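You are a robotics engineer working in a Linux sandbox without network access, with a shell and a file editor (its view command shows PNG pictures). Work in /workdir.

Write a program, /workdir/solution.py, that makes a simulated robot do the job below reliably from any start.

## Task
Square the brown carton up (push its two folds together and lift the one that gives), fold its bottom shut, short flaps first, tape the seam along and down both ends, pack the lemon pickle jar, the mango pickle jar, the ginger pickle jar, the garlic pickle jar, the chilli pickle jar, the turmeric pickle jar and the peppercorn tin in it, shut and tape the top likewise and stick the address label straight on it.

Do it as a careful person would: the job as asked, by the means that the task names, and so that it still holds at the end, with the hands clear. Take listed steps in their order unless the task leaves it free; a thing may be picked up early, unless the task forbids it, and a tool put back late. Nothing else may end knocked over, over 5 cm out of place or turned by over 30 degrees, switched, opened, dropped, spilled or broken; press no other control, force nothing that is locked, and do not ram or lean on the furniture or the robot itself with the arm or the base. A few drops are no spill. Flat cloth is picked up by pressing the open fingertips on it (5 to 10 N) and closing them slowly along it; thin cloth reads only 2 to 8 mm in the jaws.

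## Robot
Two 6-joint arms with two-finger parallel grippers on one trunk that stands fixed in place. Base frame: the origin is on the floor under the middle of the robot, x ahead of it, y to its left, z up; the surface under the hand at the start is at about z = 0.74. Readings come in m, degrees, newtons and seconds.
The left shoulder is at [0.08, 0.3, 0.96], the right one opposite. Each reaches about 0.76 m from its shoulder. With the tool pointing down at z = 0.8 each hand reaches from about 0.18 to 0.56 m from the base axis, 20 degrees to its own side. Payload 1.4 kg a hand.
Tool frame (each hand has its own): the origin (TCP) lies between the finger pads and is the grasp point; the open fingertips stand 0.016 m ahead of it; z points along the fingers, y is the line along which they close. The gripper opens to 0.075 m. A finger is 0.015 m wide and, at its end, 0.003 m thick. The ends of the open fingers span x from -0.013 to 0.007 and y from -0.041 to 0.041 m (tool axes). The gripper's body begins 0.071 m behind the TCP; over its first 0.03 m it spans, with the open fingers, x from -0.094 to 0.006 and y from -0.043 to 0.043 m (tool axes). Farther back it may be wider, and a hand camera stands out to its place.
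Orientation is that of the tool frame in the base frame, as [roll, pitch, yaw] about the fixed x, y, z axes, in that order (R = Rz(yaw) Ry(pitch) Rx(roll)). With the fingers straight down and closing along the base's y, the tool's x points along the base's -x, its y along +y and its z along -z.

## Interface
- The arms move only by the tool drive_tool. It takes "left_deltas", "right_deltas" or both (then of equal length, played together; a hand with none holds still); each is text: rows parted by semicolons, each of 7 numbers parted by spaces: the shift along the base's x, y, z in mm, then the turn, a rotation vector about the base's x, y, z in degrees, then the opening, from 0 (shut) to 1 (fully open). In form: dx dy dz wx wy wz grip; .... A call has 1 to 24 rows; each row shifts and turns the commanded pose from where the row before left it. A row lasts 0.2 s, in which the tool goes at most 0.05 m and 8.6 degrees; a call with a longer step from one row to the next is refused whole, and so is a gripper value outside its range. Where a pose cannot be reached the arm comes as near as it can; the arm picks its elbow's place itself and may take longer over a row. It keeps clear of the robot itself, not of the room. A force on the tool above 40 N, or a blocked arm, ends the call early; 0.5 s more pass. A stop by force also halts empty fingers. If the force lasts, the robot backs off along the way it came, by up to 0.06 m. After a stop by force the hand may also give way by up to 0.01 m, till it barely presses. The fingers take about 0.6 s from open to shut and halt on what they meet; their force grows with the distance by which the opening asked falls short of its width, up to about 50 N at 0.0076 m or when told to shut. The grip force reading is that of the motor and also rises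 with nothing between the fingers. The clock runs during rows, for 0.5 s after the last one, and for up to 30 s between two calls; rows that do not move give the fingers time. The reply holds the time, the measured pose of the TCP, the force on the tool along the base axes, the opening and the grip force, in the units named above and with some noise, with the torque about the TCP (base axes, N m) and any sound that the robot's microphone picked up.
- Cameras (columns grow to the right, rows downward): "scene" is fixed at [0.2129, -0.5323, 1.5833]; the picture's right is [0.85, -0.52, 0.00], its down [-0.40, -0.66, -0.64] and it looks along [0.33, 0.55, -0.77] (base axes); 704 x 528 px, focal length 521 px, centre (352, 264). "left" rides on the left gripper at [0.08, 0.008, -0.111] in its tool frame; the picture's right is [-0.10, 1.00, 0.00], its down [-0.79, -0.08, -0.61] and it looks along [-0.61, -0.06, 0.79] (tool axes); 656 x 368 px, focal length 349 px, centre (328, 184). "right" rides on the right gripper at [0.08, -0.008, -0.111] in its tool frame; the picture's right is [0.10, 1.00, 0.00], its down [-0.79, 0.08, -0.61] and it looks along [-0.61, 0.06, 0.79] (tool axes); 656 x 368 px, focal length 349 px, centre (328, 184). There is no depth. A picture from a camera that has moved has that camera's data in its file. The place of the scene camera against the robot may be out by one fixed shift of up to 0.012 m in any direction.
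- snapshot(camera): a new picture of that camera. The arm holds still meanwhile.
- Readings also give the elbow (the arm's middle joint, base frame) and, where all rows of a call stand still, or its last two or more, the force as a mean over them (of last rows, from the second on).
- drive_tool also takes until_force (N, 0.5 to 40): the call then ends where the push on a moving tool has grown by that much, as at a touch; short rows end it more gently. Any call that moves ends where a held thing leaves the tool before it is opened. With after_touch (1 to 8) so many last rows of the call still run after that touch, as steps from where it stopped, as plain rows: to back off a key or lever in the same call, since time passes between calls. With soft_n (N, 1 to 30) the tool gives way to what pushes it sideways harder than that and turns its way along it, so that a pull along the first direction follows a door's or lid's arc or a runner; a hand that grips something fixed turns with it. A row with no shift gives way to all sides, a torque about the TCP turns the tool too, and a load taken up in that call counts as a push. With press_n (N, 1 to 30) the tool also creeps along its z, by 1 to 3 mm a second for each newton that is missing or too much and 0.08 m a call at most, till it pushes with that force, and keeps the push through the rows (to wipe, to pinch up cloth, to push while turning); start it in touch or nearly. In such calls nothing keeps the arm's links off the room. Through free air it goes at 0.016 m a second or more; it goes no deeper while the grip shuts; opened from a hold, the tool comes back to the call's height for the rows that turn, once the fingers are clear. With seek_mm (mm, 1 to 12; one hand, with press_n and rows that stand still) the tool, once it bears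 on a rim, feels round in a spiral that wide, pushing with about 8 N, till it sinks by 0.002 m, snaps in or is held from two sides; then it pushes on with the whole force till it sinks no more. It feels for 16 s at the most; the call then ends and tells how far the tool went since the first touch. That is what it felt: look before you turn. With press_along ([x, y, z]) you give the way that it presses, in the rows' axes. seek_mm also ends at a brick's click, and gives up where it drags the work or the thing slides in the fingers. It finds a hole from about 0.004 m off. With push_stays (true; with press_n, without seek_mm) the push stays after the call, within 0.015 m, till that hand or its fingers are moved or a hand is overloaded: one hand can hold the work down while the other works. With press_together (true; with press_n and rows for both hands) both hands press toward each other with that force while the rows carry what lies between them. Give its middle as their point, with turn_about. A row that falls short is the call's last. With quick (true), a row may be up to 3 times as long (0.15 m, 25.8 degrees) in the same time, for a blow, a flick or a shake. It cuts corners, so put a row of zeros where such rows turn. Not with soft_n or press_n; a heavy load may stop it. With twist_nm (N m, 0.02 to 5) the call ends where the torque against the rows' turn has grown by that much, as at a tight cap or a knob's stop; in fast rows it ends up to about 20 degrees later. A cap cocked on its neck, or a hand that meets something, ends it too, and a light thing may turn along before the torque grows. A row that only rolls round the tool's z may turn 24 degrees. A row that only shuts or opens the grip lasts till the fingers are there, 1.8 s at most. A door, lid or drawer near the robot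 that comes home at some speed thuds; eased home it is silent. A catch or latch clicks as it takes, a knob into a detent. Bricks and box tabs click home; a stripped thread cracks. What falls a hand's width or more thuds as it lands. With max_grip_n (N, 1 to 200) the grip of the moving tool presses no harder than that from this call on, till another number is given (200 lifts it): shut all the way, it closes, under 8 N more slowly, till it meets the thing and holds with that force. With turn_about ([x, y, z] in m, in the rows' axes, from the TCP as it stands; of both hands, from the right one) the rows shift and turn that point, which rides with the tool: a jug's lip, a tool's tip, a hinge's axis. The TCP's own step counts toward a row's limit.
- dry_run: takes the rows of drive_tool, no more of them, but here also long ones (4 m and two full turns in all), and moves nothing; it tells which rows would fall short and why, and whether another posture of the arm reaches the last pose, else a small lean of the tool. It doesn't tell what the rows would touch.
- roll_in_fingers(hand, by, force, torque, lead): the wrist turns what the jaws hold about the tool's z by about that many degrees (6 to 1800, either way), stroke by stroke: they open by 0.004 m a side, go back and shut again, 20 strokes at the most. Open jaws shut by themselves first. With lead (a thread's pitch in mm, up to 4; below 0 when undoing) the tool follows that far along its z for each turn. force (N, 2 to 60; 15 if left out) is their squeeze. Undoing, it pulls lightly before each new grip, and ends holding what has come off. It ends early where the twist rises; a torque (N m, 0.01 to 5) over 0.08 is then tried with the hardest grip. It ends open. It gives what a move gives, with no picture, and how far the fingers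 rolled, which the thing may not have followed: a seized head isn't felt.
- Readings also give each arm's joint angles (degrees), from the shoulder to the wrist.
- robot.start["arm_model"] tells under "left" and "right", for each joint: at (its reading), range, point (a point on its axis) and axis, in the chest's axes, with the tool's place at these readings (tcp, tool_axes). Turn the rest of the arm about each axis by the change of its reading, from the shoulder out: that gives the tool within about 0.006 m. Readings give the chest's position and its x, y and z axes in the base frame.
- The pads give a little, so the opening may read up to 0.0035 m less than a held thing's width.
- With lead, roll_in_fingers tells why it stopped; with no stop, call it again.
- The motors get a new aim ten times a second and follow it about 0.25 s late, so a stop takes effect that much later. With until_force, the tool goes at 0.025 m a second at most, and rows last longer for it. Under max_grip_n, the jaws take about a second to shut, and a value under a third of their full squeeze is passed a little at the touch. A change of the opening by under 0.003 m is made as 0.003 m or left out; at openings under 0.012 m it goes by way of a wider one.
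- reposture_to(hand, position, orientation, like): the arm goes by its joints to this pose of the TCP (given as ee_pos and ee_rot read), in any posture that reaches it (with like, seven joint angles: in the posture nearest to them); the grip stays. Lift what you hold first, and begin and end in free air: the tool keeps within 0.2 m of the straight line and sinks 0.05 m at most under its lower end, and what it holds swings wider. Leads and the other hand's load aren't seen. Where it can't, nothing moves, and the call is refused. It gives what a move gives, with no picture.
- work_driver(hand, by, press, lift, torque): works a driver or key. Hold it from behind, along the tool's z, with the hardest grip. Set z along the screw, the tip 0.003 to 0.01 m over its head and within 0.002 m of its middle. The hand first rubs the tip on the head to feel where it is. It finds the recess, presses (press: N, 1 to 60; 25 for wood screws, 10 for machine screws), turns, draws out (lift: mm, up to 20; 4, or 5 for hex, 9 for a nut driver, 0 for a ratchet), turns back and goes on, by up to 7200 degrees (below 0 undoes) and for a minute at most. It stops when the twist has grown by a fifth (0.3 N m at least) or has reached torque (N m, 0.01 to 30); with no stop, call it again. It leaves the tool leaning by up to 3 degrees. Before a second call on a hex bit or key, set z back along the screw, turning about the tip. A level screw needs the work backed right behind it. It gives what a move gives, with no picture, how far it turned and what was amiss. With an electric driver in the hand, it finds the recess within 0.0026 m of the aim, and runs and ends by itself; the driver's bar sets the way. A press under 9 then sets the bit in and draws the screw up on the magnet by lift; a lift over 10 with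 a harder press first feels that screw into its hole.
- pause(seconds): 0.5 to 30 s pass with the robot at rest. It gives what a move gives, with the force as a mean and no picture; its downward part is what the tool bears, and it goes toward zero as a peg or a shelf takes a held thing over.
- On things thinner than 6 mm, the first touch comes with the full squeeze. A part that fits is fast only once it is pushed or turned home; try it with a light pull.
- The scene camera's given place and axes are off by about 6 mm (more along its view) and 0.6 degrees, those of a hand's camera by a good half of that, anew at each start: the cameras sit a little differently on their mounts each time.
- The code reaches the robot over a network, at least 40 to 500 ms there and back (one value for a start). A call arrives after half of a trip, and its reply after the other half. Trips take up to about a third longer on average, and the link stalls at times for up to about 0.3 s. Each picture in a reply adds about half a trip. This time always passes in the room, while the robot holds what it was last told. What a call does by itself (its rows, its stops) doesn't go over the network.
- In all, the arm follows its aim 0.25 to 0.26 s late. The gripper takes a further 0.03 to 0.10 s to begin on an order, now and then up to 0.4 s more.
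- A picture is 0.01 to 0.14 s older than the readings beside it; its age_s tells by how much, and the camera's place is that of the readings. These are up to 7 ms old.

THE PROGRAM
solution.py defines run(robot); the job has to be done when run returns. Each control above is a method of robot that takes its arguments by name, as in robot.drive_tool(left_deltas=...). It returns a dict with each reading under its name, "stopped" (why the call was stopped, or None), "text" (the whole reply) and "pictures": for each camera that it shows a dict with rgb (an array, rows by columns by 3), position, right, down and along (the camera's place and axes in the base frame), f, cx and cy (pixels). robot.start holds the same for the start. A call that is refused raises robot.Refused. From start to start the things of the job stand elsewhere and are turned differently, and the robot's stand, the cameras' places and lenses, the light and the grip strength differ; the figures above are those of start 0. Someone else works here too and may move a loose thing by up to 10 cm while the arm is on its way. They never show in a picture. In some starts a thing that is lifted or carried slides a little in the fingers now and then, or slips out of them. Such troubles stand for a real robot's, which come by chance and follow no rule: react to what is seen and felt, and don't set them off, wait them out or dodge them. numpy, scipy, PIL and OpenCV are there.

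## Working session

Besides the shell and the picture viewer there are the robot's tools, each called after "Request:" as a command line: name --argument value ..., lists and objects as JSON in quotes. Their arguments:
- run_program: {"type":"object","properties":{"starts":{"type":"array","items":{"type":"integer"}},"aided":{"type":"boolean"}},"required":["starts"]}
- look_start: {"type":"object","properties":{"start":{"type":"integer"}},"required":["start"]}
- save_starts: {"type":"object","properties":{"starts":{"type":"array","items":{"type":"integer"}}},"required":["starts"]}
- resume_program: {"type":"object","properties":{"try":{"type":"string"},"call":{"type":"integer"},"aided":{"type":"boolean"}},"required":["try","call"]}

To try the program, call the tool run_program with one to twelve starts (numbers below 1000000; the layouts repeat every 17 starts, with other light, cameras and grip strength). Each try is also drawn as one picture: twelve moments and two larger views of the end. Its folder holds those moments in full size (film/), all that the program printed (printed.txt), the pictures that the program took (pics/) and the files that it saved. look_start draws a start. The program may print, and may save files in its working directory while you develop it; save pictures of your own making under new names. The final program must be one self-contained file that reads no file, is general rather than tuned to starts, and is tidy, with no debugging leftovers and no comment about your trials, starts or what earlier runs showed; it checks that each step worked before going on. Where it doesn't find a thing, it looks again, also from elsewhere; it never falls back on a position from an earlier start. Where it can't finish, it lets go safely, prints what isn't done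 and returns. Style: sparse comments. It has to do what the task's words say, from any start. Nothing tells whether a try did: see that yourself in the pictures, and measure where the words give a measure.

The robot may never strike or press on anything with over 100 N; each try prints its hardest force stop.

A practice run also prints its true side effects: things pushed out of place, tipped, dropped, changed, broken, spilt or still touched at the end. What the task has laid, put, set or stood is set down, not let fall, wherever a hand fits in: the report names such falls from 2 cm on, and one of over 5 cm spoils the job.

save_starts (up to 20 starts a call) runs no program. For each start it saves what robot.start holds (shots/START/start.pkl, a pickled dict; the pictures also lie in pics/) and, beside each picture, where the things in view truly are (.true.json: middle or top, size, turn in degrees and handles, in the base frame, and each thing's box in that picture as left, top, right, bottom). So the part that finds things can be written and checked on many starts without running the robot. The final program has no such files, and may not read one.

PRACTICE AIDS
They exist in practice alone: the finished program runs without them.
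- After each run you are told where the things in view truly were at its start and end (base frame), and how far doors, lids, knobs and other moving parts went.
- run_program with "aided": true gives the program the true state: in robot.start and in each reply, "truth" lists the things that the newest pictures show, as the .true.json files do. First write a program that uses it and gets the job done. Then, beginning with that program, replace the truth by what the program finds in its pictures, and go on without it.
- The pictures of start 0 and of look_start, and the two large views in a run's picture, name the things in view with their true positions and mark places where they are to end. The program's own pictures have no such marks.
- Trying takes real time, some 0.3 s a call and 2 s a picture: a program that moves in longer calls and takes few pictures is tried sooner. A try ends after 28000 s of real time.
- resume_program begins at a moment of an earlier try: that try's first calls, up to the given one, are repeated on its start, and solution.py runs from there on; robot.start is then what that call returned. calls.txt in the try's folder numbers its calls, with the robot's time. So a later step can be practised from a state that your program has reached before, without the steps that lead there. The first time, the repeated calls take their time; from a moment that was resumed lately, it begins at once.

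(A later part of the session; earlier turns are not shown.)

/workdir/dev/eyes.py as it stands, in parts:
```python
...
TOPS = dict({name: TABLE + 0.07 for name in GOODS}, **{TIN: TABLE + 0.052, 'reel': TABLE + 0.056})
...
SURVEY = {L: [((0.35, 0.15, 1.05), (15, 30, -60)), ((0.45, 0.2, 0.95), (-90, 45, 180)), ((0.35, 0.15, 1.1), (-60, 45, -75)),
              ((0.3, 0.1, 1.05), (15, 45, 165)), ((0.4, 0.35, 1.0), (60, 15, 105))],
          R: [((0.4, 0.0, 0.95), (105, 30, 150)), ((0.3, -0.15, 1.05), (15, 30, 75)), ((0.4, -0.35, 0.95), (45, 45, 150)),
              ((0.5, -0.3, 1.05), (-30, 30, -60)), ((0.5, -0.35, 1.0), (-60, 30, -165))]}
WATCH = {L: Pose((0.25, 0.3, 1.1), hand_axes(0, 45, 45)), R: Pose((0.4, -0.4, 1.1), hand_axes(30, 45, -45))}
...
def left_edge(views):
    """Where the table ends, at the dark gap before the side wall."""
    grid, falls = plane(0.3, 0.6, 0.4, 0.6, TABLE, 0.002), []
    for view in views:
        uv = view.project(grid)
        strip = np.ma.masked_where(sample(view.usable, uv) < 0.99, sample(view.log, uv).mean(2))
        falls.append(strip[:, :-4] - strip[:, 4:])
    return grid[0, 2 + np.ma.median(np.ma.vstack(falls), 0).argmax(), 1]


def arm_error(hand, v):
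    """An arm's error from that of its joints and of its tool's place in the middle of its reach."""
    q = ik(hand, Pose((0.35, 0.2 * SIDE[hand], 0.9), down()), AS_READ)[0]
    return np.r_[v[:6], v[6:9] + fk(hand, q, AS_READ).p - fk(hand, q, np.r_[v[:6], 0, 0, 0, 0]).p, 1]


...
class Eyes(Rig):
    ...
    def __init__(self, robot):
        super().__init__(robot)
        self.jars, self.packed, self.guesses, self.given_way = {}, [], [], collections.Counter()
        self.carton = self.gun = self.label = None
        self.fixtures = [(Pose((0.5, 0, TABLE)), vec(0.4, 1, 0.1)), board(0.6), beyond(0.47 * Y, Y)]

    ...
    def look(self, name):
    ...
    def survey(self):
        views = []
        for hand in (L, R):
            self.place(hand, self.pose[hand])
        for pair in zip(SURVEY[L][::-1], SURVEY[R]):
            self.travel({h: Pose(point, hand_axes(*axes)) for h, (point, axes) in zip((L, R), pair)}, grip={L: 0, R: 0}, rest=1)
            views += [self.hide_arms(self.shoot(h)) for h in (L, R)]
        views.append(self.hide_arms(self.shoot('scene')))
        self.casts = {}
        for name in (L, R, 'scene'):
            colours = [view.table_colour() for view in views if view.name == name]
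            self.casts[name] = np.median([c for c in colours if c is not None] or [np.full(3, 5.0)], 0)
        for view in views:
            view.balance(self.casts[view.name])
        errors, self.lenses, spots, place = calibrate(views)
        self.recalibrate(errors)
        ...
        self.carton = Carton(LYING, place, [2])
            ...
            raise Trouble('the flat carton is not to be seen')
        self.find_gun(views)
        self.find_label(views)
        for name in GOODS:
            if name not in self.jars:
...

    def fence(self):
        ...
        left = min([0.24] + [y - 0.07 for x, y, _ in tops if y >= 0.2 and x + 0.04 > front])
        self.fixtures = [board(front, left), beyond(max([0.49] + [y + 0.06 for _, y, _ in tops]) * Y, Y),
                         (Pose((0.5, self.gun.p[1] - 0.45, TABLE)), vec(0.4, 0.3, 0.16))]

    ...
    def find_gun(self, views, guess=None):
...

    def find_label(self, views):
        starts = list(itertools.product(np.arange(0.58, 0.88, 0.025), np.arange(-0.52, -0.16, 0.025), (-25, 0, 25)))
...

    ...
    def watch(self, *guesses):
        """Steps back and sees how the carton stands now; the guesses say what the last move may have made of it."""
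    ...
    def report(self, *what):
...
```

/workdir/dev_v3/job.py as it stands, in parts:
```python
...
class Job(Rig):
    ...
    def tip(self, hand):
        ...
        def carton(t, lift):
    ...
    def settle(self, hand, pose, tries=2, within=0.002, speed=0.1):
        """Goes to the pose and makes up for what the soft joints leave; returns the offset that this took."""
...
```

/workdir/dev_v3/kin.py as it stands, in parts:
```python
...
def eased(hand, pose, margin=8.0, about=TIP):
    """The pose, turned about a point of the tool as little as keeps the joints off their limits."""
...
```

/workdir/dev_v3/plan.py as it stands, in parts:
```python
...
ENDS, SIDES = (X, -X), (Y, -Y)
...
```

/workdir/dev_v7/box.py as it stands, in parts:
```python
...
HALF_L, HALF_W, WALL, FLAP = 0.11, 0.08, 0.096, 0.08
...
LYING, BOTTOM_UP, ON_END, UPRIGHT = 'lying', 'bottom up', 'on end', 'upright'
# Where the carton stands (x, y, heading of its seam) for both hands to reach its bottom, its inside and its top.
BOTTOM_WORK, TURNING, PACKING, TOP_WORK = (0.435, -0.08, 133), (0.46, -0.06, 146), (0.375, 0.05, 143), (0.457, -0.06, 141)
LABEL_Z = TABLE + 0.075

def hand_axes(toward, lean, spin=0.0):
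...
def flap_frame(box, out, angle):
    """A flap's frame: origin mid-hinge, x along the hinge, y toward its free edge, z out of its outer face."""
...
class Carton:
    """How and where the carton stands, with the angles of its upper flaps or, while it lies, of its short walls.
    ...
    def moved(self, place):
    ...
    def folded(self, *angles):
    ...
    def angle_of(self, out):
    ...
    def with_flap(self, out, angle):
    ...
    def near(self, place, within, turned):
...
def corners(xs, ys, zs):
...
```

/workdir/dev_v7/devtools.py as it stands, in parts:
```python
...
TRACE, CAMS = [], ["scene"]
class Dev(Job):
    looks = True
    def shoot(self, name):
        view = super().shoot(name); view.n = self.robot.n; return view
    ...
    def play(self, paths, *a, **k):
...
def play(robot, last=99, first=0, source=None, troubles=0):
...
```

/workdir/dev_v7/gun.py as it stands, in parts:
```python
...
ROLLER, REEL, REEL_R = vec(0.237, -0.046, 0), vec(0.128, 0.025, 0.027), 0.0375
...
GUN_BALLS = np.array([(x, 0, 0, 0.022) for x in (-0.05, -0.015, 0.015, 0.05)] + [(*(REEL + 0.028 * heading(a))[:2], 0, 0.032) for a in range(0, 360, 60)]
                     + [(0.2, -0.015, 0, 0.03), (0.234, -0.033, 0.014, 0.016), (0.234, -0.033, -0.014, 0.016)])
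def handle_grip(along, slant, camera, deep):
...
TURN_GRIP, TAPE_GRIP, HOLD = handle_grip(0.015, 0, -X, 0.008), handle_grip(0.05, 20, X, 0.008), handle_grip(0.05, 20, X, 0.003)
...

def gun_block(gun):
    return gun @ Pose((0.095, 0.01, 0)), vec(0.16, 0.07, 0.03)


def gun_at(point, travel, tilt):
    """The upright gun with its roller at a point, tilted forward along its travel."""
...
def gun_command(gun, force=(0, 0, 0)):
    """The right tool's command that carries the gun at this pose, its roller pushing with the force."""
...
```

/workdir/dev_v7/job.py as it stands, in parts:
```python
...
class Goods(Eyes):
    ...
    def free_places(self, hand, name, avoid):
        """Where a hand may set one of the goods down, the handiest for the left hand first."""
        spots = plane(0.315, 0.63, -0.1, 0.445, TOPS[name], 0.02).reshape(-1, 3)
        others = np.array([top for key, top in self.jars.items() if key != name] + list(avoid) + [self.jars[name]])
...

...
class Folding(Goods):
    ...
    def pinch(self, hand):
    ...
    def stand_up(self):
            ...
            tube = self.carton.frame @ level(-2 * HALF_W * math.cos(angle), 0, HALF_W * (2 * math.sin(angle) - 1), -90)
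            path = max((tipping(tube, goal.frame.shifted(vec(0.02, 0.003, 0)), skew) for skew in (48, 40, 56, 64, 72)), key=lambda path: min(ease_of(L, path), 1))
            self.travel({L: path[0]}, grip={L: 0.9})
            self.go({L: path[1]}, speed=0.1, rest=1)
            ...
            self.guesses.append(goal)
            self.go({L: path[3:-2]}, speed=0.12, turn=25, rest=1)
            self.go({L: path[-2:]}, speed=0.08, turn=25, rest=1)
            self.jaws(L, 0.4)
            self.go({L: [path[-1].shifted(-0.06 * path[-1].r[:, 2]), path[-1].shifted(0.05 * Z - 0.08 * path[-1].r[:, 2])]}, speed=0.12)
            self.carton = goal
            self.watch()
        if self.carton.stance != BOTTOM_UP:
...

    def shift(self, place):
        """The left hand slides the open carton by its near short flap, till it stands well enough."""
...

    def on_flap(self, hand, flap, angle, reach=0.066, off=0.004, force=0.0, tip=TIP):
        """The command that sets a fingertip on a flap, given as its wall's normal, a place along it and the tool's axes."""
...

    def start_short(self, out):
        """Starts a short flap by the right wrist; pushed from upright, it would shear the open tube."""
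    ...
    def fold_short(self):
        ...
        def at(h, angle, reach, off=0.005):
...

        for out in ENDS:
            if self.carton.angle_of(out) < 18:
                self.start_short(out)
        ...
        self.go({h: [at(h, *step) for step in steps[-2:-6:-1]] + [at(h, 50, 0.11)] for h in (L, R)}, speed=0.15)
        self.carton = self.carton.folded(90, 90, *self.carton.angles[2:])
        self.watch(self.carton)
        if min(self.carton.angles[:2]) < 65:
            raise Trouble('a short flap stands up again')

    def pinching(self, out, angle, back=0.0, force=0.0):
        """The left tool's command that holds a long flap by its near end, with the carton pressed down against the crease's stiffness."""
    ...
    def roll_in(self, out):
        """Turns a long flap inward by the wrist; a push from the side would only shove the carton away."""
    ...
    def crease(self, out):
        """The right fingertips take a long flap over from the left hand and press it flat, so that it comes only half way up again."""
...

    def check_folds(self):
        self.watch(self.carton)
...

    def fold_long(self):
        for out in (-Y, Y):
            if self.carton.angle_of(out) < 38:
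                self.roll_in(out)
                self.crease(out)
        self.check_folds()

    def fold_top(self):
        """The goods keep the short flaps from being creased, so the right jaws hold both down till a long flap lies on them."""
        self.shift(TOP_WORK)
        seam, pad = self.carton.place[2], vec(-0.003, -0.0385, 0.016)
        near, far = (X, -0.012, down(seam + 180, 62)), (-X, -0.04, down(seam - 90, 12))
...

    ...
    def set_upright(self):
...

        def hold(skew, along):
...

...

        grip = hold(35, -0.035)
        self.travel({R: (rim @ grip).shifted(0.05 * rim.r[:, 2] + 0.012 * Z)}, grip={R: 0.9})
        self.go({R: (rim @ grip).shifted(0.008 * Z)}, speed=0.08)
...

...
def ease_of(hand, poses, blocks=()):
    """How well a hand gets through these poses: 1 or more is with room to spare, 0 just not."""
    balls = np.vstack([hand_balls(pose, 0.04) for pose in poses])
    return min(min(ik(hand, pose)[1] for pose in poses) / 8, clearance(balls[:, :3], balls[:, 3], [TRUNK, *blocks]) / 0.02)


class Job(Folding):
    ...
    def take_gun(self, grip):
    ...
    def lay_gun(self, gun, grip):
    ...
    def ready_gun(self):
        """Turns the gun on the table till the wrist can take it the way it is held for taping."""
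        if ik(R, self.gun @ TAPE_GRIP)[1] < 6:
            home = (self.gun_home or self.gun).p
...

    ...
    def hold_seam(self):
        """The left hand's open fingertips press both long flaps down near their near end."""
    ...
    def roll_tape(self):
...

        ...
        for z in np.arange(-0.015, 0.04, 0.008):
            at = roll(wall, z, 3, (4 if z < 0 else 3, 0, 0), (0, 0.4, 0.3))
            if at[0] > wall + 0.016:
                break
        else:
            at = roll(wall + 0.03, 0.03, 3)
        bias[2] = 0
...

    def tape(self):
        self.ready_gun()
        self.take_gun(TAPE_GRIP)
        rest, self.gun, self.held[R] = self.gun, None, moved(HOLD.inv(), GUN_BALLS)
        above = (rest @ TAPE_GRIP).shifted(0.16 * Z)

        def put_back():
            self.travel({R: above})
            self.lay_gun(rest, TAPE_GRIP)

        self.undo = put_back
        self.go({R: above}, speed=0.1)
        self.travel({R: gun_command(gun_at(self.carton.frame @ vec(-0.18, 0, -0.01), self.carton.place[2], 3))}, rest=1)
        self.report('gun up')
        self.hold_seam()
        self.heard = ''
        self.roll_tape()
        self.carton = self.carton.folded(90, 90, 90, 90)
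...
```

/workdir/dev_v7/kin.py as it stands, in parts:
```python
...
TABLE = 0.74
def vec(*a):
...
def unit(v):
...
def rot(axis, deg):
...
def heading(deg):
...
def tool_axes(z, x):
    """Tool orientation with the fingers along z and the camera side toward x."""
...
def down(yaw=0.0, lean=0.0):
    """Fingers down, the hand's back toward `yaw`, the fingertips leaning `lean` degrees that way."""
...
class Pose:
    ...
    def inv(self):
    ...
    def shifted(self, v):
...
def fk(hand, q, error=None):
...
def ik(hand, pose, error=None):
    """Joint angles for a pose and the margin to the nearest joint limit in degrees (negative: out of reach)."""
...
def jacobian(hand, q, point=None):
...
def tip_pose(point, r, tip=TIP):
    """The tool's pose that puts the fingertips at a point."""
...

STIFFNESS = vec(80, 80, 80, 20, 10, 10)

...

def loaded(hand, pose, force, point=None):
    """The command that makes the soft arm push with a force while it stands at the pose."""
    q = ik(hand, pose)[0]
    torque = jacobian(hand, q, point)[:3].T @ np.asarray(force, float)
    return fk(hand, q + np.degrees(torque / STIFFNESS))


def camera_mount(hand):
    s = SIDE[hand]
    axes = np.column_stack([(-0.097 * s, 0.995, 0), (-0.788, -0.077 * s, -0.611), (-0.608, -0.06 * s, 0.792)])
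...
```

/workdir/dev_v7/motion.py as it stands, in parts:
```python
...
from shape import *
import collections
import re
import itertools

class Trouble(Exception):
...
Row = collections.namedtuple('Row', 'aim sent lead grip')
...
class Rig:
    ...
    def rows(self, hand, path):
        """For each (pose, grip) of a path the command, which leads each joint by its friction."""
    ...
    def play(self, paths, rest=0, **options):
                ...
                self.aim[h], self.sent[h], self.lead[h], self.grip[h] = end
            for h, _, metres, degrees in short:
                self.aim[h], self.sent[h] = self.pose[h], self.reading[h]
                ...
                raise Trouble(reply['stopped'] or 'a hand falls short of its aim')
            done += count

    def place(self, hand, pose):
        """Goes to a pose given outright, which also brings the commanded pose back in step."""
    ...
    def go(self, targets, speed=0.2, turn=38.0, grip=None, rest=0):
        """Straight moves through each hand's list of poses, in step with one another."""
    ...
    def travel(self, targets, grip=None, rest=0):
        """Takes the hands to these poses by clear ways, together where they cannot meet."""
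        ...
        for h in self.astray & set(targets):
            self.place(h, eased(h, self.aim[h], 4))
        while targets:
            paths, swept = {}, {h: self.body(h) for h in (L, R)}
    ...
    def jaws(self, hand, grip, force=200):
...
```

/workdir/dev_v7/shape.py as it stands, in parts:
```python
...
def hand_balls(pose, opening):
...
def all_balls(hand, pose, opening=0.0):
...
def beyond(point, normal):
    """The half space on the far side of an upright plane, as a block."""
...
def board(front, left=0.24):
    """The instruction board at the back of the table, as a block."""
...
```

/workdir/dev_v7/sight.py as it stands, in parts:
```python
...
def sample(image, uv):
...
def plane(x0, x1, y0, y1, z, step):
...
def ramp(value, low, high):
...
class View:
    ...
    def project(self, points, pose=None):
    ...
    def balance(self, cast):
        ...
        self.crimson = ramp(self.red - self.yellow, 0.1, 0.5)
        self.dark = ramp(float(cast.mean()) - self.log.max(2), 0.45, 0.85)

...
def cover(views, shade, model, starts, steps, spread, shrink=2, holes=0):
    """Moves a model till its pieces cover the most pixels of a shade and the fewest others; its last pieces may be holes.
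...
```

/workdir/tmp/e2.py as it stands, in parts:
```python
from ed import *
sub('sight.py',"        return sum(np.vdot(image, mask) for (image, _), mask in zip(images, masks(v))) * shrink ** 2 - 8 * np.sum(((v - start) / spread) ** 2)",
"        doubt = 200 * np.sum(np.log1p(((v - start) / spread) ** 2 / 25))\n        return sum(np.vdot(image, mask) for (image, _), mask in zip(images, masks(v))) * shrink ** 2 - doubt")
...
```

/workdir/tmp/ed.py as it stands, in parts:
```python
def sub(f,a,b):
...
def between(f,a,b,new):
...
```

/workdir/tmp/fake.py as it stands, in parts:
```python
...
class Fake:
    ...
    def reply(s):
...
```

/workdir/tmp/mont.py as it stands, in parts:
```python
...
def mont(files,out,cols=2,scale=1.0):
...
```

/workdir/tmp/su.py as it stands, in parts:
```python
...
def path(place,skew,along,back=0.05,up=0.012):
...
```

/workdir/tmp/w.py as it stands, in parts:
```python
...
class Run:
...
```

```bash
cd /workdir/tmp; python - <<'E'
from ed import *
between('eyes.py','''    grid, falls = plane(0.3, 0.6, 0.4, 0.6, TABLE, 0.002), []''','''

def arm_error''','''    grid, falls, count = plane(0.3, 0.6, 0.4, 0.64, TABLE, 0.002), 0, 30
    for view in views:
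        uv = view.project(grid)
        light, usable = sample(view.log, uv).mean(2), sample(view.usable, uv) > 0.99
        both = usable[:, :-4] & usable[:, 4:]
        falls, count = falls + (np.clip(light[:, :-4] - light[:, 4:], -0.1, 0.1) * both).sum(0), count + both.sum(0)
    return grid[0, 2 + np.argmax(falls / count), 1]
''')
sub('eyes.py',"board(0.6), beyond(0.47 * Y, Y)]","board(0.6), beyond(0.45 * Y, Y)]")
sub('eyes.py',"""        self.find_gun(views)
        self.find_label(views)
""","""        self.edge = left_edge(views)
        self.find_gun(views)
        self.find_label(views)
""")
sub('eyes.py',"beyond(max([0.49] + [y + 0.06 for _, y, _ in tops]) * Y, Y),","beyond((self.edge + 0.012) * Y, Y),")
sub('job.py',"spots = plane(0.315, 0.63, -0.1, 0.445, TOPS[name], 0.02).reshape(-1, 3)","spots = plane(0.315, 0.63, -0.1, min(0.445, self.edge - 0.04), TOPS[name], 0.02).reshape(-1, 3)")
# cap on the lead
between('kin.py',"def loaded(hand, pose, force, point=None):","def camera_mount",'''def loaded(hand, pose, force, point=None):
    """The command that makes the soft arm push with a force while it stands at the pose; a longer lead would count as a blocked arm."""
    q = ik(hand, pose)[0]
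    give = jacobian(hand, q, point)[:3].T @ np.asarray(force, float) / STIFFNESS
    lead = np.linalg.norm(jacobian(hand, q)[:3] @ give)
    return fk(hand, q + np.degrees(give) / max(1.0, lead / LONGEST_LEAD))


''')
sub('kin.py',"STIFFNESS = vec(80, 80, 80, 20, 10, 10)","STIFFNESS, LONGEST_LEAD = vec(80, 80, 80, 20, 10, 10), 0.3")
E
python - <<'E'
from w import *
import eyes,job
for s in (0,1,2,3,4,5,7,8,10,12,13,16):
    r=Run('094_start%d'%s); V=[r.view(n) for n in sorted(r.snaps) if n<=19]
    c=[l for l in open('/workdir/runs/094_start%d/notes.txt'%s) if 'carton lying' in l and re.search(r' -?\d\.\] share',l)]
    out=''
    if c:
        m=re.search(r'\[(-?\d+), (-?\d+)\] \[ ?(\d+)\.',c[-1]); x,y,yaw=map(float,m.groups()); base=Carton(LYING,(x/1e3,y/1e3,yaw),[2]).frame
        pad=vec(-0.003,-0.0375,0.016); a=math.radians(14); aside=np.clip((base @ (HALF_L * X))[0] - 0.35, -0.035, 0)
        fold = base @ vec(0.014 - HALF_L - 2 * HALF_W * math.cos(a), aside, 2 * HALF_W * math.sin(a)+.008); stop=base @ vec(HALF_L + 0.014, aside, 0)
        right=eased(R, tip_pose(fold, base.r @ rot(Z, -90) @ rot(X, 25) @ down(), pad), 8, pad); q=ik(R,right)[0]; J=jacobian(R,q)[:3]; g=J.T@(24*unit(stop-fold))/STIFFNESS
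        out='lead %.0f give %s'%(1e3*np.linalg.norm(J@g),np.round(np.degrees(g),1))
    print(s,round(eyes.left_edge(V),3),out)
print([round((lambda b:(b[:,1]+b[:,3]).max())(all_balls(L,Pose(p,hand_axes(*a)))),3) for p,a in SURVEY[L]],(lambda b:(b[:,1]+b[:,3]).max())(all_balls(L,WATCH[L])))
E
```

```text
0 0.53 lead 106 give [ 6.8  1.   0.9  1.  19.6  5.1]
1 0.482 lead 78 give [ 4.5  0.1 -1.  -3.2 18.2  5.1]
2 0.434 lead 101 give [ 6.4  1.1  1.2  1.8 19.6  5.1]
3 0.53 lead 133 give [ 8.1  1.8  1.9  4.7 19.7  5.3]
4 0.484 lead 94 give [ 6.1  0.5 -0.3 -2.  18.8  5.1]
5 0.532 lead 119 give [ 7.6  1.4  1.3  2.5 19.6  5.1]
7 0.484 lead 75 give [ 4.1  0.1 -0.8 -2.9 18.4  5.1]
8 0.484 lead 110 give [ 6.6  1.7  2.1  4.7 19.1  5.1]
10 0.49 lead 91 give [ 5.8  0.5 -0.1 -1.6 19.   5.1]
12 0.488 lead 110 give [ 7.1  1.1  1.   1.3 19.6  5.1]
13 0.586 lead 97 give [ 6.3  0.3 -0.8 -3.3 18.1  5.1]
16 0.532 lead 110 give [ 7.3  0.6 -0.1 -1.8 18.9  5.1]
[np.float64(0.362), np.float64(0.395), np.float64(0.353), np.float64(0.338), np.float64(0.401)] 0.4127315246284203
```

```bash
cd /workdir/tmp; python - <<'E'
from ed import *
sub('kin.py',"vec(80, 80, 80, 20, 10, 10), 0.3","vec(80, 80, 80, 20, 10, 10), 0.118")
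# set_upright
sub('job.py',"""        grip = hold(35, -0.035)
        self.travel({R: (rim @ grip).shifted(0.05 * rim.r[:, 2] + 0.012 * Z)}, grip={R: 0.9})""","""        grip = hold(42, -0.035)
        self.travel({R: (rim @ grip).shifted(0.04 * rim.r[:, 2] + 0.032 * Z)}, grip={R: 0.9})""")
sub('job.py',"for skew in (48, 40, 56, 64, 72))","for skew in (48, 40, 56, 32, 64))")
sub('job.py',"self.travel({L: path[0]}, grip={L: 0.9})","self.travel({L: path[0]}, grip={L: 0.8})")
sub('job.py',"balls = np.vstack([hand_balls(pose, 0.04) for pose in poses])","balls = np.vstack([hand_balls(pose, 0.05) for pose in poses])")
# fold_short
between('job.py',"""        for out in ENDS:
            if self.carton.angle_of(out) < 18:""","""        self.carton = self.carton.folded(90, 90, *self.carton.angles[2:])
        self.watch(self.carton)
        if min(self.carton.angles[:2]) < 65""","""        if min(self.carton.angles[:2]) >= 65:
            return
        for out in ENDS:
            if self.carton.angle_of(out) < 18:
                self.start_short(out)
        self.watch(self.carton)
        start = min(*self.carton.angles[:2], 50) - 5
        steps = [step for step in ((40, 0.066), (65, 0.066), (90, 0.06), (110, 0.06), (135, 0.054), (163, 0.05)) if step[0] > start]
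        self.travel({h: at(h, start, 0.09, 0.032) for h in (L, R)}, grip={L: 0, R: 0})
        self.go({h: [at(h, start, 0.066, 0.016)] + [at(h, *step) for step in steps] for h in (L, R)}, speed=0.1, rest=4)
        self.go({h: [at(h, *step) for step in steps[-2:-6:-1]] + [at(h, 45, 0.075, 0.025)] for h in (L, R)}, speed=0.15)
""")
# astray
between('motion.py',"            for h, _, metres, degrees in short:","            done += count","""            self.astray |= {h for h, *_ in short}
            if reply['stopped'] or any(float(metres) > 0.02 or float(degrees) > 12 for _, _, metres, degrees in short):
                raise Trouble(reply['stopped'] or 'a hand falls short of its aim')
""")
sub('motion.py',"""            self.place(h, eased(h, self.aim[h], 4))
        while targets:""","""            with contextlib.suppress(self.robot.Refused):
                self.place(h, eased(h, self.aim[h], 4))
        while targets:""")
sub('motion.py',"import collections\n","import collections\nimport contextlib\n")
E
sed -n '/def play/,/def place/p' ../dev/motion.py
```

```text
    def play(self, paths, rest=0, **options):
        """Plays lists of (pose, grip), one entry a row."""
        n, done = max(len(path) for path in paths.values()) + rest, 0
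        while done < n:
            rows = {h: self.rows(h, [path[min(i, len(path) - 1)] for i in range(done, min(done + 24, n))]) for h, path in paths.items()}
            reply = self.call('drive_tool', **options, **{h + '_deltas': deltas(rows[h]) for h in rows})
            short = re.findall(r'(left|right) hand out of reach.*?row (\d+):.*?short by ([\d.]+) m and ([\d.]+) deg', reply['text'])
            count = int(short[0][1]) if short else min(24, n - done)
            for h in rows:
                end = Row(self.pose[h], self.reading[h], np.zeros(6), rows[h][1].grip) if reply['stopped'] else rows[h][count]
                self.aim[h], self.sent[h], self.lead[h], self.grip[h] = end
            self.astray |= {h for h, *_ in short}
            if reply['stopped'] or any(float(metres) > 0.02 or float(degrees) > 12 for _, _, metres, degrees in short):
                raise Trouble(reply['stopped'] or 'a hand falls short of its aim')
            done += count

    def place(self, hand, pose):
```

```bash
cd /workdir/tmp; python - <<'E'
from ed import *
sub('motion.py',"""            for h in rows:
                end = Row(self.pose[h], self.reading[h], np.zeros(6), rows[h][1].grip) if reply['stopped'] else rows[h][count]""","""            far = [h for h, _, metres, degrees in short if float(metres) > 0.02 or float(degrees) > 12]
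            for h in rows:
                end = Row(self.pose[h], self.reading[h], np.zeros(6), rows[h][1].grip) if reply['stopped'] or h in far else rows[h][count]""")
sub('motion.py',"""            if reply['stopped'] or any(float(metres) > 0.02 or float(degrees) > 12 for _, _, metres, degrees in short):""","""            if reply['stopped'] or far:""")
sub('devtools.py',"""    looks = True
""","""    looks, edge = True, 0.48
""")
E
cd ..; cat > solution.py <<'E'
import sys; sys.path.insert(0,'/workdir/dev')
from devtools import *
def run(robot):
    TRACE.append(5); CAMS.append('right')
    play(robot,5,5,'094_start5')
E
```

```text
(no output)
```

Request:
resume_program --try "094_start5" --call 212 --aided true

```text
start 5: the program ran to its end; ended at 387 s after 66 calls; force stops 0; side effects: none; picture: runs/096_start5/film.png
truly, at the start (base frame, m): brown carton middle [0.403, 0.038, 0.742], turned -69.0 degrees; lemon pickle jar middle [0.436, 0.296, 0.775], turned 19.0 degrees; brown carton inside top [0.363, 0.023, 0.823], turned -69.0 degrees; mango pickle jar middle [0.353, 0.232, 0.775], turned -27.0 degrees; ginger pickle jar middle [0.298, 0.366, 0.775], turned 144.0 degrees; garlic pickle jar middle [0.646, 0.294, 0.775], turned 17.0 degrees; chilli pickle jar middle [0.469, 0.209, 0.775], turned -118.0 degrees; turmeric pickle jar middle [0.403, 0.408, 0.775], turned -31.0 degrees; peppercorn tin middle [0.62, 0.145, 0.766], turned -84.0 degrees; address label middle [0.678, -0.339, 0.815], turned -119.0 degrees; brown carton left bottom flap middle [0.313, 0.035, 0.748], turned to 0.0 degrees (shut 90.0, open 0.0); brown carton front bottom flap middle [0.32, 0.006, 0.742], turned to 0.0 degrees (shut 90.0, open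 0.0); brown carton left wall middle [0.392, 0.066, 0.748], turned to 2.0 degrees (shut 90.0, open 0.0); brown carton back bottom flap middle [0.378, -0.143, 0.751], turned to 0.0 degrees (shut 90.0, open 0.0); brown carton right bottom flap middle [0.393, -0.17, 0.745], turned to -0.0 degrees (shut 90.0, open 0.0); brown carton back wall middle [0.461, -0.111, 0.751], turned to 178.0 degrees (shut 90.0, open 0.0)
truly, at the end (base frame, m): brown carton middle [0.381, -0.11, 0.869], turned -39.0 degrees; lemon pickle jar middle [0.514, 0.319, 0.775], turned 13.0 degrees; mango pickle jar middle [0.513, 0.241, 0.775], turned -37.0 degrees; ginger pickle jar middle [0.298, 0.366, 0.775], turned 144.0 degrees; garlic pickle jar middle [0.646, 0.294, 0.775], turned 17.0 degrees; chilli pickle jar middle [0.494, 0.403, 0.775], turned -92.0 degrees; turmeric pickle jar middle [0.403, 0.408, 0.775], turned -31.0 degrees; peppercorn tin middle [0.587, 0.185, 0.766], turned -85.0 degrees; address label middle [0.678, -0.339, 0.815], turned -119.0 degrees; red tape gun middle [0.411, -0.385, 0.769], turned 51.0 degrees; brown carton front bottom flap middle [0.401, -0.086, 0.943], turned to 49.9 degrees (shut 90.0, open 0.0); brown carton right bottom flap middle [0.492, -0.092, 0.909], turned to 95.8 degrees (shut 90.0, open 0.0); brown carton left wall middle [0.348, 0.022, 0.869], turned to 87.6 degrees (shut 90.0, open 0.0); brown carton right wall middle [0.522, -0.118, 0.869], turned to 87.6 degrees (shut 90.0, open 0.0); brown carton left bottom flap middle [0.379, -0.005, 0.911], turned to 92.9 degrees (shut 90.0, open 0.0); lemon half middle [0.435, -0.585, 0.757], turned -90.0 degrees
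truly, parts that move: brown carton left bottom flap turns from 90 (shut) to 0 (open) degrees: 0 at the start, -0.8 to 164.8 on the way, 92.9 at the end; brown carton front bottom flap turns from 90 (shut) to 0 (open) degrees: 0 at the start, -3.1 to 90.4 on the way, 49.9 at the end; brown carton left wall turns from 90 (shut) to 0 (open) degrees: 2 at the start, 2 to 135 on the way, 87.6 at the end; brown carton back bottom flap turns from 90 (shut) to 0 (open) degrees: 0 at the start, -16.2 to 90.5 on the way, 51.6 at the end; brown carton right bottom flap turns from 90 (shut) to 0 (open) degrees: -0 at the start, -0 to 171.3 on the way, 95.8 at the end; brown carton back wall turns from 90 (shut) to 0 (open) degrees: 178 at the start, 45 to 178 on the way, 91.8 at the end; brown carton left top flap turns from 90 (shut) to 0 (open) degrees: 0 at the start, 0 to 4.9 on the way, 0.9 at the end; brown carton front top flap turns from 90 (shut) to 0 (open) degrees: 0 at the start, 0 to 1.5 on the way, 0.7 at the end
done to fold the long bottom flaps
```

```bash
cd /workdir/runs; cut -c1-150 096_start5/moves.txt; cat 096_start5/notes.txt | cut -c1-150
```

```text
#213 l tip[378, 87, 958] miss[1, -1, 1] F[0, 0, 3] w52 | moved [1, 5] 0 [93. nan -2. -5.] tilt 90
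#216 l tip[425, 51, 958] miss[0, -3, 1] F[-2, 2, 0] w52 | moved [1, 5] 0 [93. nan -2. -5.] tilt 90
#219 l tip[426, 50, 958] miss[0, -2, 1] F[-1, 1, 0] w3 | moved [-3, 0] -0 [93. nan -1. -0.] tilt 90
#222 l tip[401, 21, 928] miss[-5, 2, -22] F[1, 0, 6] w3 | moved [-4, 2] -0 [93. nan -1. 73.] tilt 90
#225 r tip[480, -50, 992] miss[2, 4, 2] F[-2, -2, -2] w0 | moved [-2, 1] 0 [93. 96. -1. 73.] tilt 90
#228 r tip[469, -62, 941] miss[-9, -9, -24] F[0, 2, 9] w0 | moved [-2, 1] 0 [93. 96. -1. 76.] tilt 90
#231 l tip[400, 21, 927] miss[1, -4, 4] F[2, -1, -4] w11 | moved [-2, 0] 1 [93. 96. -1. 78.] tilt 90
#234 l tip[358, 52, 928] miss[0, -1, 2] F[2, -1, -1] w11 | moved [-21, 9] 1 [93. 96. -1. 86.] tilt 90
#237 r tip[458, -57, 921] miss[-1, -14, -38] F[0, 2, 17] w0 | moved [-18, 13] 1 [93. 96. -1. 90.] tilt 90
#240 r tip[504, -22, 1019] miss[-2, 1, -2] F[8, 4, 4] w0 | moved [-14, 11] 1 [93. 96. nan 52.] tilt 90
#243 l tip[283, -35, 957] miss[-1, -2, 2] F[0, 2, -2] w53 | moved [-14, 10] 1 [93. 96. -1. 52.] tilt 90
#246 l tip[326, -72, 958] miss[3, -1, 1] F[-2, 1, 0] w53 | moved [-14, 10] 1 [93. 96. -1. 52.] tilt 90
#249 l tip[327, -72, 957] miss[2, -1, 2] F[0, 1, 1] w3 | moved [-10, 12] -1 [93. 96. -0. 52.] tilt 90
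#252 l tip[350, -44, 935] miss[-5, 8, -34] F[0, -1, 6] w3 | moved [-6, 12] -2 [93. 96. 68. 80.] tilt 92
#255 r tip[431, -109, 994] miss[1, 0, 1] F[-3, -1, -3] w0 | moved [-6, 11] -2 [93. 96. 68. 80.] tilt 92
#258 r tip[445, -94, 939] miss[-5, 1, -17] F[-2, -3, 6] w0 | moved [-4, 16] -1 [93. 96. 72. 84.] tilt 90
#261 l tip[352, -42, 933] miss[0, -1, -3] F[-1, 0, -3] w12 | moved [-4, 16] -1 [93. 96. 72. 84.] tilt 90
#264 l tip[308, -9, 930] miss[2, 0, 0] F[1, -3, -3] w12 | moved [-5, 18] -1 [93. 96. 72. 52.] tilt 90
#267 r tip[446, -92, 923] miss[-16, -11, -36] F[-1, 0, 14] w0 | moved [-5, 18] -1 [93. 96. 90. 52.] tilt 90
#270 r tip[412, -133, 1016] miss[0, -1, 0] F[1, 2, -1] w0 | moved [-7, 17] -1 [93. 96. 50. 52.] tilt 90
#273 l tip[262, 298, 1090] miss[1, 0, 0] F[-1, -1, -3] w0 r tip[411, -392, 1089] miss[-1, 0, 1] F[2, -1, 1] w0 | moved [-8, 16] -1 [93. 96. 50. nan] t
== 5 fold the long bottom flaps: call 212 t 315
#221 flap 0.0027
#251 flap 0.0027
#278 carton bottom up [432, -49] [140.  90.  90.  48.  49.] share 0.96 ERR [-1, -1] -0.4 true [93. 96. 50. nan]
== end: call 278 t 385
```

```bash
cd /workdir/runs; for s in 0 8 12 16 4 10; do echo -n "$s: "; for n in $(sed -n '/== 5/,/== 6/p;/== 9/,/== 10/p' 094_start$s/notes.txt | grep ' flap 0' | cut -d' ' -f1 | tr -d '#'); do grep -h "^#$((n+1)) " 094_start$s/moves.txt | cut -d' ' -f1,3-8 | tr '\n' ' '; done; echo; done; cd ../tmp; python - <<'E'
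from ed import *
between('job.py',"    def shift(self, place):","    def on_flap",'''    def shift(self, place, within=0.011, turned=4):
        """The left hand slides the carton by a flap that stands up, till it stands well enough."""
        aim = np.array(place, float)
        for k in range(4):
            if self.carton.near(place, within + 0.003 * k, turned + k):
                return
            box, goal = self.carton.frame, self.carton.moved(place)
            if self.carton.angles[0] < 45:
                hold = box @ tip_pose(vec(HALF_L - 0.002, 0, FLAP - 0.04), tool_axes(-Z, Y))
                edge = flap_frame(box, X, self.carton.angles[0]) @ vec(0, FLAP, 0)
                path = [Pose(edge + 0.036 * Z, hold.r), Pose(edge - 0.005 * Z, hold.r), hold.shifted(0.006 * Z)]
            else:
                path = [self.pinching(-Y, self.carton.angle_of(-Y), back) for back in (0.06, 0)]
            self.travel({L: path[0]}, grip={L: 0.8})
            self.go({L: path[1:]}, speed=0.1)
            self.pinch(L)
            self.guesses.append(goal)
            self.settle(L, goal.moved(aim).frame @ box.inv() @ path[-1].shifted((self.pose[L].p - path[-1].p) * Z), speed=0.08)
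            self.go({L: self.pose[L].shifted(0.005 * Z)}, grip={L: 0.5}, rest=1)
            self.go({L: self.aim[L].shifted(-0.06 * self.aim[L].r[:, 2])})
            self.carton = goal
            self.watch()
            aim += 0.6 * np.clip(place - self.carton.place, (-0.02, -0.02, -8), (0.02, 0.02, 8))
        if not self.carton.near(place, within + 0.014, turned + 5):
            raise Trouble('the carton does not come to its place')

''')
between('job.py',"    def check_folds(self):","    def fold_top",'''    def fold_long(self):
        for out in (-Y, Y):
            if self.carton.angle_of(out) < 38:
                self.roll_in(out)
                self.crease(out)
                self.watch(self.carton)
            self.shift(TAPING[self.carton.stance], 0.026, 10)
        if min(self.carton.angles[2:]) < 32 or min(self.carton.angles[:2]) < 25:
            raise Trouble('the flaps do not stay folded')

''')
sub('job.py',"""turn=25, rest=1)
        self.carton = self.carton.with_flap(out, 70)
""","""turn=25, rest=1)
        if self.tip(L)[2] > self.carton.frame.p[2] + 0.038:
            self.go({L: [self.pinching(out, angle, force=4) for angle in (55, 40, 30)]}, turn=25)
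            raise Trouble('a long flap does not turn in')
        self.carton = self.carton.with_flap(out, 70)
""")
sub('box.py',"(0.435, -0.08, 133), (0.46, -0.06, 146), (0.375, 0.05, 143), (0.457, -0.06, 141)\n","(0.437, -0.087, 130), (0.46, -0.06, 146), (0.375, 0.05, 143), (0.457, -0.06, 141)\nTAPING = {BOTTOM_UP: (0.436, -0.072, 134), UPRIGHT: (0.453, -0.06, 139)}\n")
E
```

```text
0: #188 tip[406, 14, 928] miss[-5, 5, -22] #198 tip[351, -51, 928] miss[0, 10, -28] #487 tip[343, 36, 884] miss[30, -28, 1] #508 tip[366, 20, 882] miss[11, -20, 1] #550 tip[417, 17, 851] miss[-11, 1, -22] #572 tip[364, -46, 855] miss[-9, 6, -30] 
8: #255 tip[410, 18, 928] miss[-8, 3, -23] #265 tip[350, -45, 928] miss[-2, 9, -25] #526 tip[346, 36, 881] miss[28, -28, 2] #547 tip[364, 17, 878] miss[17, -15, 1] #589 tip[415, 25, 850] miss[-11, 4, -22] #611 tip[362, -36, 851] miss[-10, 7, -25] 
12: #211 tip[395, 23, 928] miss[-7, 1, -22] #221 tip[339, -42, 929] miss[-3, 8, -28] #519 tip[338, 38, 882] miss[35, -30, 1] #559 tip[417, 37, 850] miss[-10, 2, -24] #581 tip[357, -26, 851] miss[-3, 7, -23] 
16: #190 tip[409, 19, 928] miss[-8, 2, -25] #200 tip[346, -43, 929] miss[-1, 9, -26] #518 tip[342, 37, 884] miss[31, -29, 0] #539 tip[365, 18, 880] miss[14, -16, 0] #581 tip[408, 29, 853] miss[-9, 6, -25] #603 tip[352, -27, 853] miss[-5, 5, -27] 
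4: #200 tip[414, 19, 929] miss[-8, 4, -27] #210 tip[354, -38, 929] miss[-4, 7, -24] 
10: #174 tip[398, 16, 930] miss[-7, 4, -26] #184 tip[338, -45, 929] miss[-2, 9, -26] 
```

```bash
cd /workdir/tmp; cat gu2.py; cat rp.py; python - <<'E'
from w import *
ims=[]
for s in (0,12,8):
    r=Run('094_start%d'%s)
    ns=[int(l.split()[0][1:]) for l in open('/workdir/runs/094_start%d/notes.txt'%s) if 'gun up' in l]
    print(s,ns)
    ims+=[r.snaps[n][0] for n in ns][:3 if s==12 else 2 if s==0 else 1]
mont(ims,'m.png',3,0.6)
E
```

```text
from gu import *
U=ups(); ims=[]
RR=float(sys.argv[1]); HE=float(sys.argv[2])
for r,n in U:
    v=r.view(n); t=v.truth.get('red tape gun') or r.view(n-1).truth.get('red tape gun'); P=fk(R,joints_from_reading(R,v.last['right_joint angles'])); g=P@HOLD.inv()
    h,c=g.inv()@vec(*t['handles'][0]),g.inv()@vec(*t['centre']); pitch=math.degrees((c[2]-h[2])/.093)
    v.warm=np.maximum(v.tan,v.crimson); v.usable[:]=1; v.hide_fingers(v.last['right_width']+.006)
    def gun(x): return P@handle_grip(x[0],x[1],X,x[2]).inv()
    def model(x): G=gun(x); return [G@corners((-0.06,HE),(-0.011,0.011),(-0.017,0.017)),G@np.array([REEL*vec(1,1,0)+RR*heading(a)+z*Z for a in range(0,360,10) for z in (-.024,.024)])]
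    t0=time.time(); m,x,sh=cover([v],'warm',model,[(a,20,.003) for a in np.arange(-.05,.07,.01)],(.004,3,float(sys.argv[3])),(.05,20,.001),1)
    G=gun(x); print(r.run[4:],n,'true h',mm(h[[0,2]]),'%.1f'%pitch,'roller %.0f'%(1e3*(h[2]+(c[2]-h[2])*2.55)),' fit',mm((g.inv()@G.p)[[0,2]]),'%.1f'%(x[1]-20),'roller',mm(g.inv()@(G@ROLLER)-ROLLER),'%.2f %.1fs'%(sh,time.time()-t0))
    im=(v.rgb*(.5+.5*v.usable[...,None])).astype(np.uint8); s=silhouette(v,model(x)); im[(s>0)&(cv2.erode(s,np.ones((5,5)))==0)]=(0,255,0); Image.fromarray(im).save('g%d.png'%len(ims)); ims.append('g%d.png'%len(ims))
mont([ims[k] for k in (0,1,3,9,10,11)],'m.png',3,0.6)
from w import *
for run in sys.argv[1:]:
    lg={n:r for n,name,a,r in log(run)}; cur=None
    for line in open('/workdir/runs/%s/notes.txt'%run):
        m=re.match(r'#(\d+) roll \[(.*?)\] \[(.*?)\]',line)
        if ' hold ' in line: cur=[]; print(); print(run[4:],line.split()[0],end=' ')
        if m:
            n=int(m[1]); x,z=map(int,m[2].split(',')); at=list(map(int,m[3].split(','))); F=vec(*lg[n]['right_wrist_force'])@heading(135)
            if x<-60 and z>-51: cur.append(1); 
            if x<-60 and z>-45 and len(cur)>1 : print('%d:%d,%d f%.0f%s'%(z,at[0],at[2],F,'*'*('rip' in str(lg[n].get('heard')))),end=' | ')
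0 [221, 603]
12 [244, 612, 690]
8 [288, 640]
```

View /workdir/tmp/m.png

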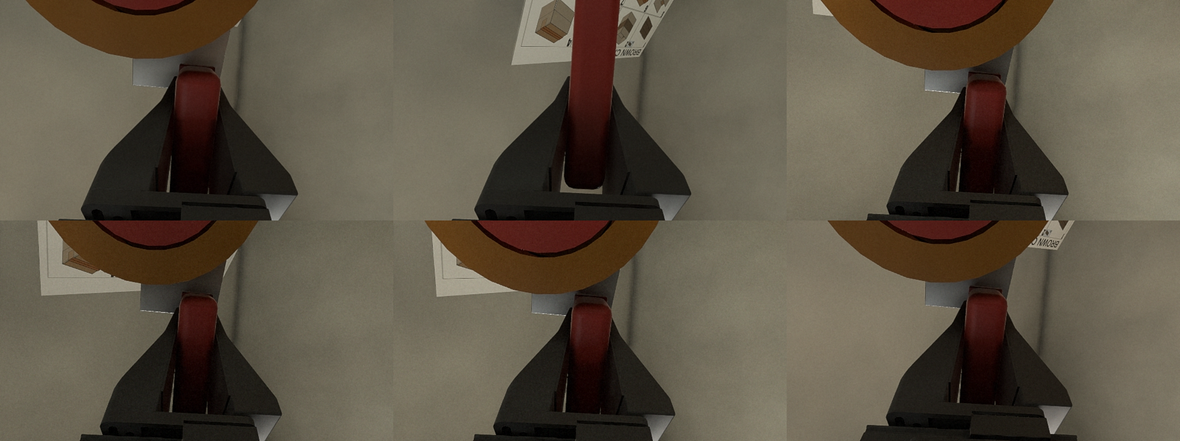

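```bash
cd /workdir/tmp; OMP_NUM_THREADS=1 python gu2.py 0.06 0.059 0 2>&1 | cut -c1-140; python rp.py 094_start0 094_start12 094_start8 094_start16 094_start1 094_start4 094_start10 | cut -c1-200
```

```text
start0 221 true h [-5, 9] -1.5 roller 3  fit [8, -1] -0.8 roller [8, 0, 3] 0.95 0.0s
start0 603 true h [61, 2] -12.4 roller -50  fit [58, -1] 8.2 roller [56, 0, -35] 0.99 0.0s
start1 222 true h [-2, 12] -1.1 roller 7  fit [6, -1] -0.9 roller [6, 0, 3] 0.95 0.1s
start4 233 true h [5, 9] -0.8 roller 6  fit [11, -1] -2.0 roller [10, 0, 7] 0.94 0.0s
start5 269 true h [5, 6] -0.4 roller 4  fit [10, -2] -3.0 roller [10, 0, 10] 0.93 0.0s
start8 288 true h [1, 12] -1.6 roller 6  fit [8, -1] -0.8 roller [8, 0, 3] 0.94 0.0s
start8 640 true h [2, 13] -1.5 roller 7  fit [11, -3] -3.8 roller [10, 0, 13] 0.93 0.0s
start10 207 true h [-3, 9] -0.7 roller 6  fit [4, 1] 0.8 roller [4, 0, -3] 0.95 0.0s
start12 244 true h [4, 8] -0.8 roller 5  fit [10, -2] -2.8 roller [10, 0, 9] 0.95 0.0s
start12 612 true h [5, 5] -4.7 roller -15  fit [13, -1] -0.9 roller [13, 0, 3] 0.93 0.0s
start12 690 true h [1, 7] -0.8 roller 4  fit [7, -2] -3.0 roller [7, 0, 10] 0.93 0.0s
start16 222 true h [0, 4] -2.2 roller -5  fit [6, 1] 1.6 roller [6, 0, -5] 0.92 0.1s
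start16 634 true h [2, 6] -0.7 roller 4  fit [8, -1] -1.7 roller [8, 0, 6] 0.93 0.0s
start6 220 true h [1, 11] -0.8 roller 8  fit [7, 2] 2.1 roller [6, 0, -7] 0.96 0.0s

start0 #225 -35:-109,-28 f-1* | -15:-108,-18 f-8* | -7:-107,-6 f-4 | 1:-87,8 f-5 | 10:-74,6 f-3 | 
start0 #607 -35:-114,-31 f4 | -15:-108,-29 f-9 | -7:-108,-26 f-2 | 1:-109,-15 f-2 | 9:-109,-2 f-7 | 17:-109,8 f-1 | 25:-109,20 f0 | 33:-109,28 f-2 | 30:-105,29 f-6 | 10:-103,-12 f-4 | 
start0 !! 
start12 #248 -35:-110,-30 f-1* | -15:-110,-17 f-3 | -7:-110,-9 f-2 | 1:-109,5 f-4 | 9:-107,8 f-0 | 17:-81,22 f4 | 10:-80,15 f-3* | 
start12 #616 -35:-110,-27 f-1 | -15:-108,-18 f-3 | -7:-109,-8 f-2 | 1:-109,-1 f-5 | 9:-105,10 f-2 | 17:-84,18 f0 | 10:-82,15 f-1* | 
start12 !! 
start12 #694 -35:-110,-28 f-1* | -15:-110,-14 f-3* | -7:-110,-7 f-2 | 1:-110,1 f-1 | 9:-103,11 f-0* | 17:-79,16 f1 | 10:-76,13 f-2* | 
start8 #292 -35:-108,-30 f1* | -15:-107,-16 f-7* | -7:-108,-8 f-2 | 1:-106,2 f-1 | 9:-88,14 f1 | 10:-74,11 f-3* | 
start8 #644 -35:-107,-28 f-4* | -15:-106,-14 f-4* | -7:-106,-8 f-3 | 1:-107,-1 f-1 | 9:-97,13 f-1* | 17:-71,15 f2 | 10:-67,12 f-3* | 
start16 #226 -35:-109,-30 f-2* | -15:-109,-17 f-5 | -7:-109,-8 f-3* | 1:-108,2 f-4 | 9:-75,14 f3 | 10:-70,11 f-1* | 
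start16 #638 -35:-109,-28 f-4* | -15:-108,-13 f-4* | -7:-109,-6 f-3 | 1:-109,-2 f-2 | 9:-96,15 f-0 | 17:-71,16 f0 | 10:-67,12 f-3* | 
start1 #226 -35:-110,-29 f-0* | -15:-110,-17 f-3 | -7:-111,-7 f-3* | 1:-107,5 f-2 | 9:-90,12 f1* | 10:-76,10 f-2 | 
start4 #237 -35:-107,-28 f-2* | -15:-106,-16 f-4 | -7:-106,-8 f-6* | 1:-107,-1 f-2 | 9:-100,11 f-2 | 17:-76,18 f5 | 10:-70,14 f-3* | 
start10 #211 -35:-109,-29 f-2* | -15:-110,-19 f-3* | -7:-110,-7 f-5 | 1:-109,1 f-3 | 9:-93,12 f-1 | 17:-71,18 f1 | 10:-67,9 f-4* | 
```

```bash
cd /workdir/tmp; python - <<'E'
from ed import *
sub('gun.py','''def gun_block(gun):''','''def held_solids(gun):
    """The handle and the roll of tape, which the right camera sees of the gun in the jaws."""
    roll = [REEL * vec(1, 1, 0) + 0.06 * heading(a) + z * Z for a in range(0, 360, 10) for z in (-0.024, 0.024)]
    return [gun @ corners((-0.06, 0.059), (-0.011, 0.011), (-0.017, 0.017)), gun @ np.array(roll)]


def gun_block(gun):''')
sub('sight.py',"        self.dark = ramp(","        self.warm = np.maximum(self.tan, self.crimson)\n        self.dark = ramp(")
sub('eyes.py','''    def find_label(self, views):''','''    def seat_of_gun(self):
        """The right tool's pose in the frame of the gun that it holds."""
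        def solids(v):
            return held_solids(self.pose[R] @ handle_grip(*v, X, 0.003).inv())

        starts = [(along, 20) for along in np.arange(-0.05, 0.07, 0.01)]
        along, slant = cover([self.look(R)], 'warm', solids, starts, (0.004, 3), (0.05, 20), 1)[1]
        self.report('seat', along, slant)
        return handle_grip(along + 0.008, slant, X, 0.008)

    def find_label(self, views):''')
between('job.py',"    def tape(self):","        self.hold_seam()",'''    def tape(self):
        self.ready_gun()
        self.take_gun(TAPE_GRIP)
        rest, self.gun, self.held[R] = self.gun, None, moved(HOLD.inv(), GUN_BALLS)

        def put_back(grip=TAPE_GRIP):
            self.travel({R: (rest @ grip).shifted(0.16 * Z)})
            self.lay_gun(rest, grip)

        self.undo = put_back
        self.go({R: (rest @ TAPE_GRIP).shifted(0.16 * Z)}, speed=0.1)
        self.travel({R: gun_command(gun_at(self.carton.frame @ vec(-0.18, 0, -0.01), self.carton.place[2], 3))}, rest=1)
        seat = self.seat_of_gun()
        if np.linalg.norm(seat.p - TAPE_GRIP.p) > 0.013:
            self.undo = lambda: put_back(seat)
            raise Trouble('the tape gun has slid in the jaws')
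''')
sub('job.py',"""            at = roll(wall, z, 3, (4 if z < 0 else 3, 0, 0), (0, 0.4, 0.3))
""","""            at = roll(wall, z, 3, (4 if z < 0 else 3, 0, 0), (0, 0.4, 0.3))
            if 'rip' not in self.heard:
                roll(wall - 0.03, z, 3)
                raise Trouble('the tape does not catch on the carton')
""")
sub('job.py',"""        if ik(R, self.gun @ TAPE_GRIP)[1] < 6:""","""        if not self.gun:
            self.find_gun([self.look('scene')])
        if ik(R, self.gun @ TAPE_GRIP)[1] < 6:""")
E
for s in 8 12 16; do sed -n '/== 12/,$p' ../runs/094_start$s/notes.txt | cut -c1-160; grep ' label ' ../runs/094_start$s/notes.txt | head -1; done
python - <<'E'
from w import *
ims=[]
for s in (8,12,16):
    r=Run('094_start%d'%s)
    n=[int(l.split()[0][1:]) for l in open('/workdir/runs/094_start%d/notes.txt'%s) if re.search(r' label \[.*share',l)][1]
    ims+=[r.snaps[n-1][0],r.snaps[n][0]]
mont(ims[::2]+ims[1::2],'m.png',3,0.62)
E
```

```text
== 12 stick the label on: call 705 t 913
#708 label [562, -420] -40 share 0.73 ERR [-92, -89] -48.0
#716 label up  moved [3, -1] [90. 90. 90. 90.] label [-331, 59, -23] yaw 51 tilt 0
#724 label down  moved [3, -1] [90. 90. 90. 90.] label [-331, 59, -23] yaw 51 tilt 0
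== 13 smooth the label down: call 724 t 941
#734 carton upright [449, -57] [136.  90.  90.  90.  90.] share 0.96 ERR [-4, 5] 0.6 true [90. 90. 90. nan]
== end: call 734 t 964
#19 label [655, -333] 9 share 0.80 ERR [1, -2] 0.7
== 12 stick the label on: call 756 t 1031
#759 label [775, -344] -5 share 0.82 ERR [-3, -3] -0.2
#769 label up  moved [2, -1] [90. 90. 90. 90.] label [-326, 74, 54] yaw 38 tilt 45
#778 label down  moved [2, -1] [90. 90. 90. 90.] label [7, 38, 2] yaw 1 tilt 0
== 13 smooth the label down: call 778 t 1064
#788 carton upright [407, -7] [132.  90.  90.  90.  90.] share 0.82 ERR [-4, 4] -0.6 true [90. 90. 90. 90.]
#791 carton upright [408, -8] [132.  90.  90.  90.  90.] share 0.80 ERR [-2, 4] -0.6 true [90. 90. 90. 90.]
#794 carton upright [410, -10] [131.  90.  90.  90.  91.] share 0.82 ERR [0, 2] -1.0 true [90. 90. 90. 90.]
#797 carton upright [409, -8] [132.  90.  90.  90.  90.] share 0.81 ERR [-2, 4] -0.1 true [90. 90. 90. 90.]
#800 carton upright [410, -10] [132.  90.  90.  91.  91.] share 0.81 ERR [0, 2] -0.4 true [90. 90. 90. 90.]
#803 carton upright [408, -8] [132.  90.  90.  90.  90.] share 0.71 ERR [-2, 4] -0.6 true [90. 90. 90. 90.]
!! #803 the carton does not stand as it should [642]
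#19 label [778, -344] -4 share 0.84 ERR [0, -3] 1.0
== 12 stick the label on: call 700 t 940
#703 label [545, -338] 49 share 0.79 ERR [-155, -28] 48.6
!! #709 the right hand cannot reach [ 0.49 -0.4   0.83] [620]
#19 label [698, -314] -0 share 0.75 ERR [-2, -4] -0.5
```

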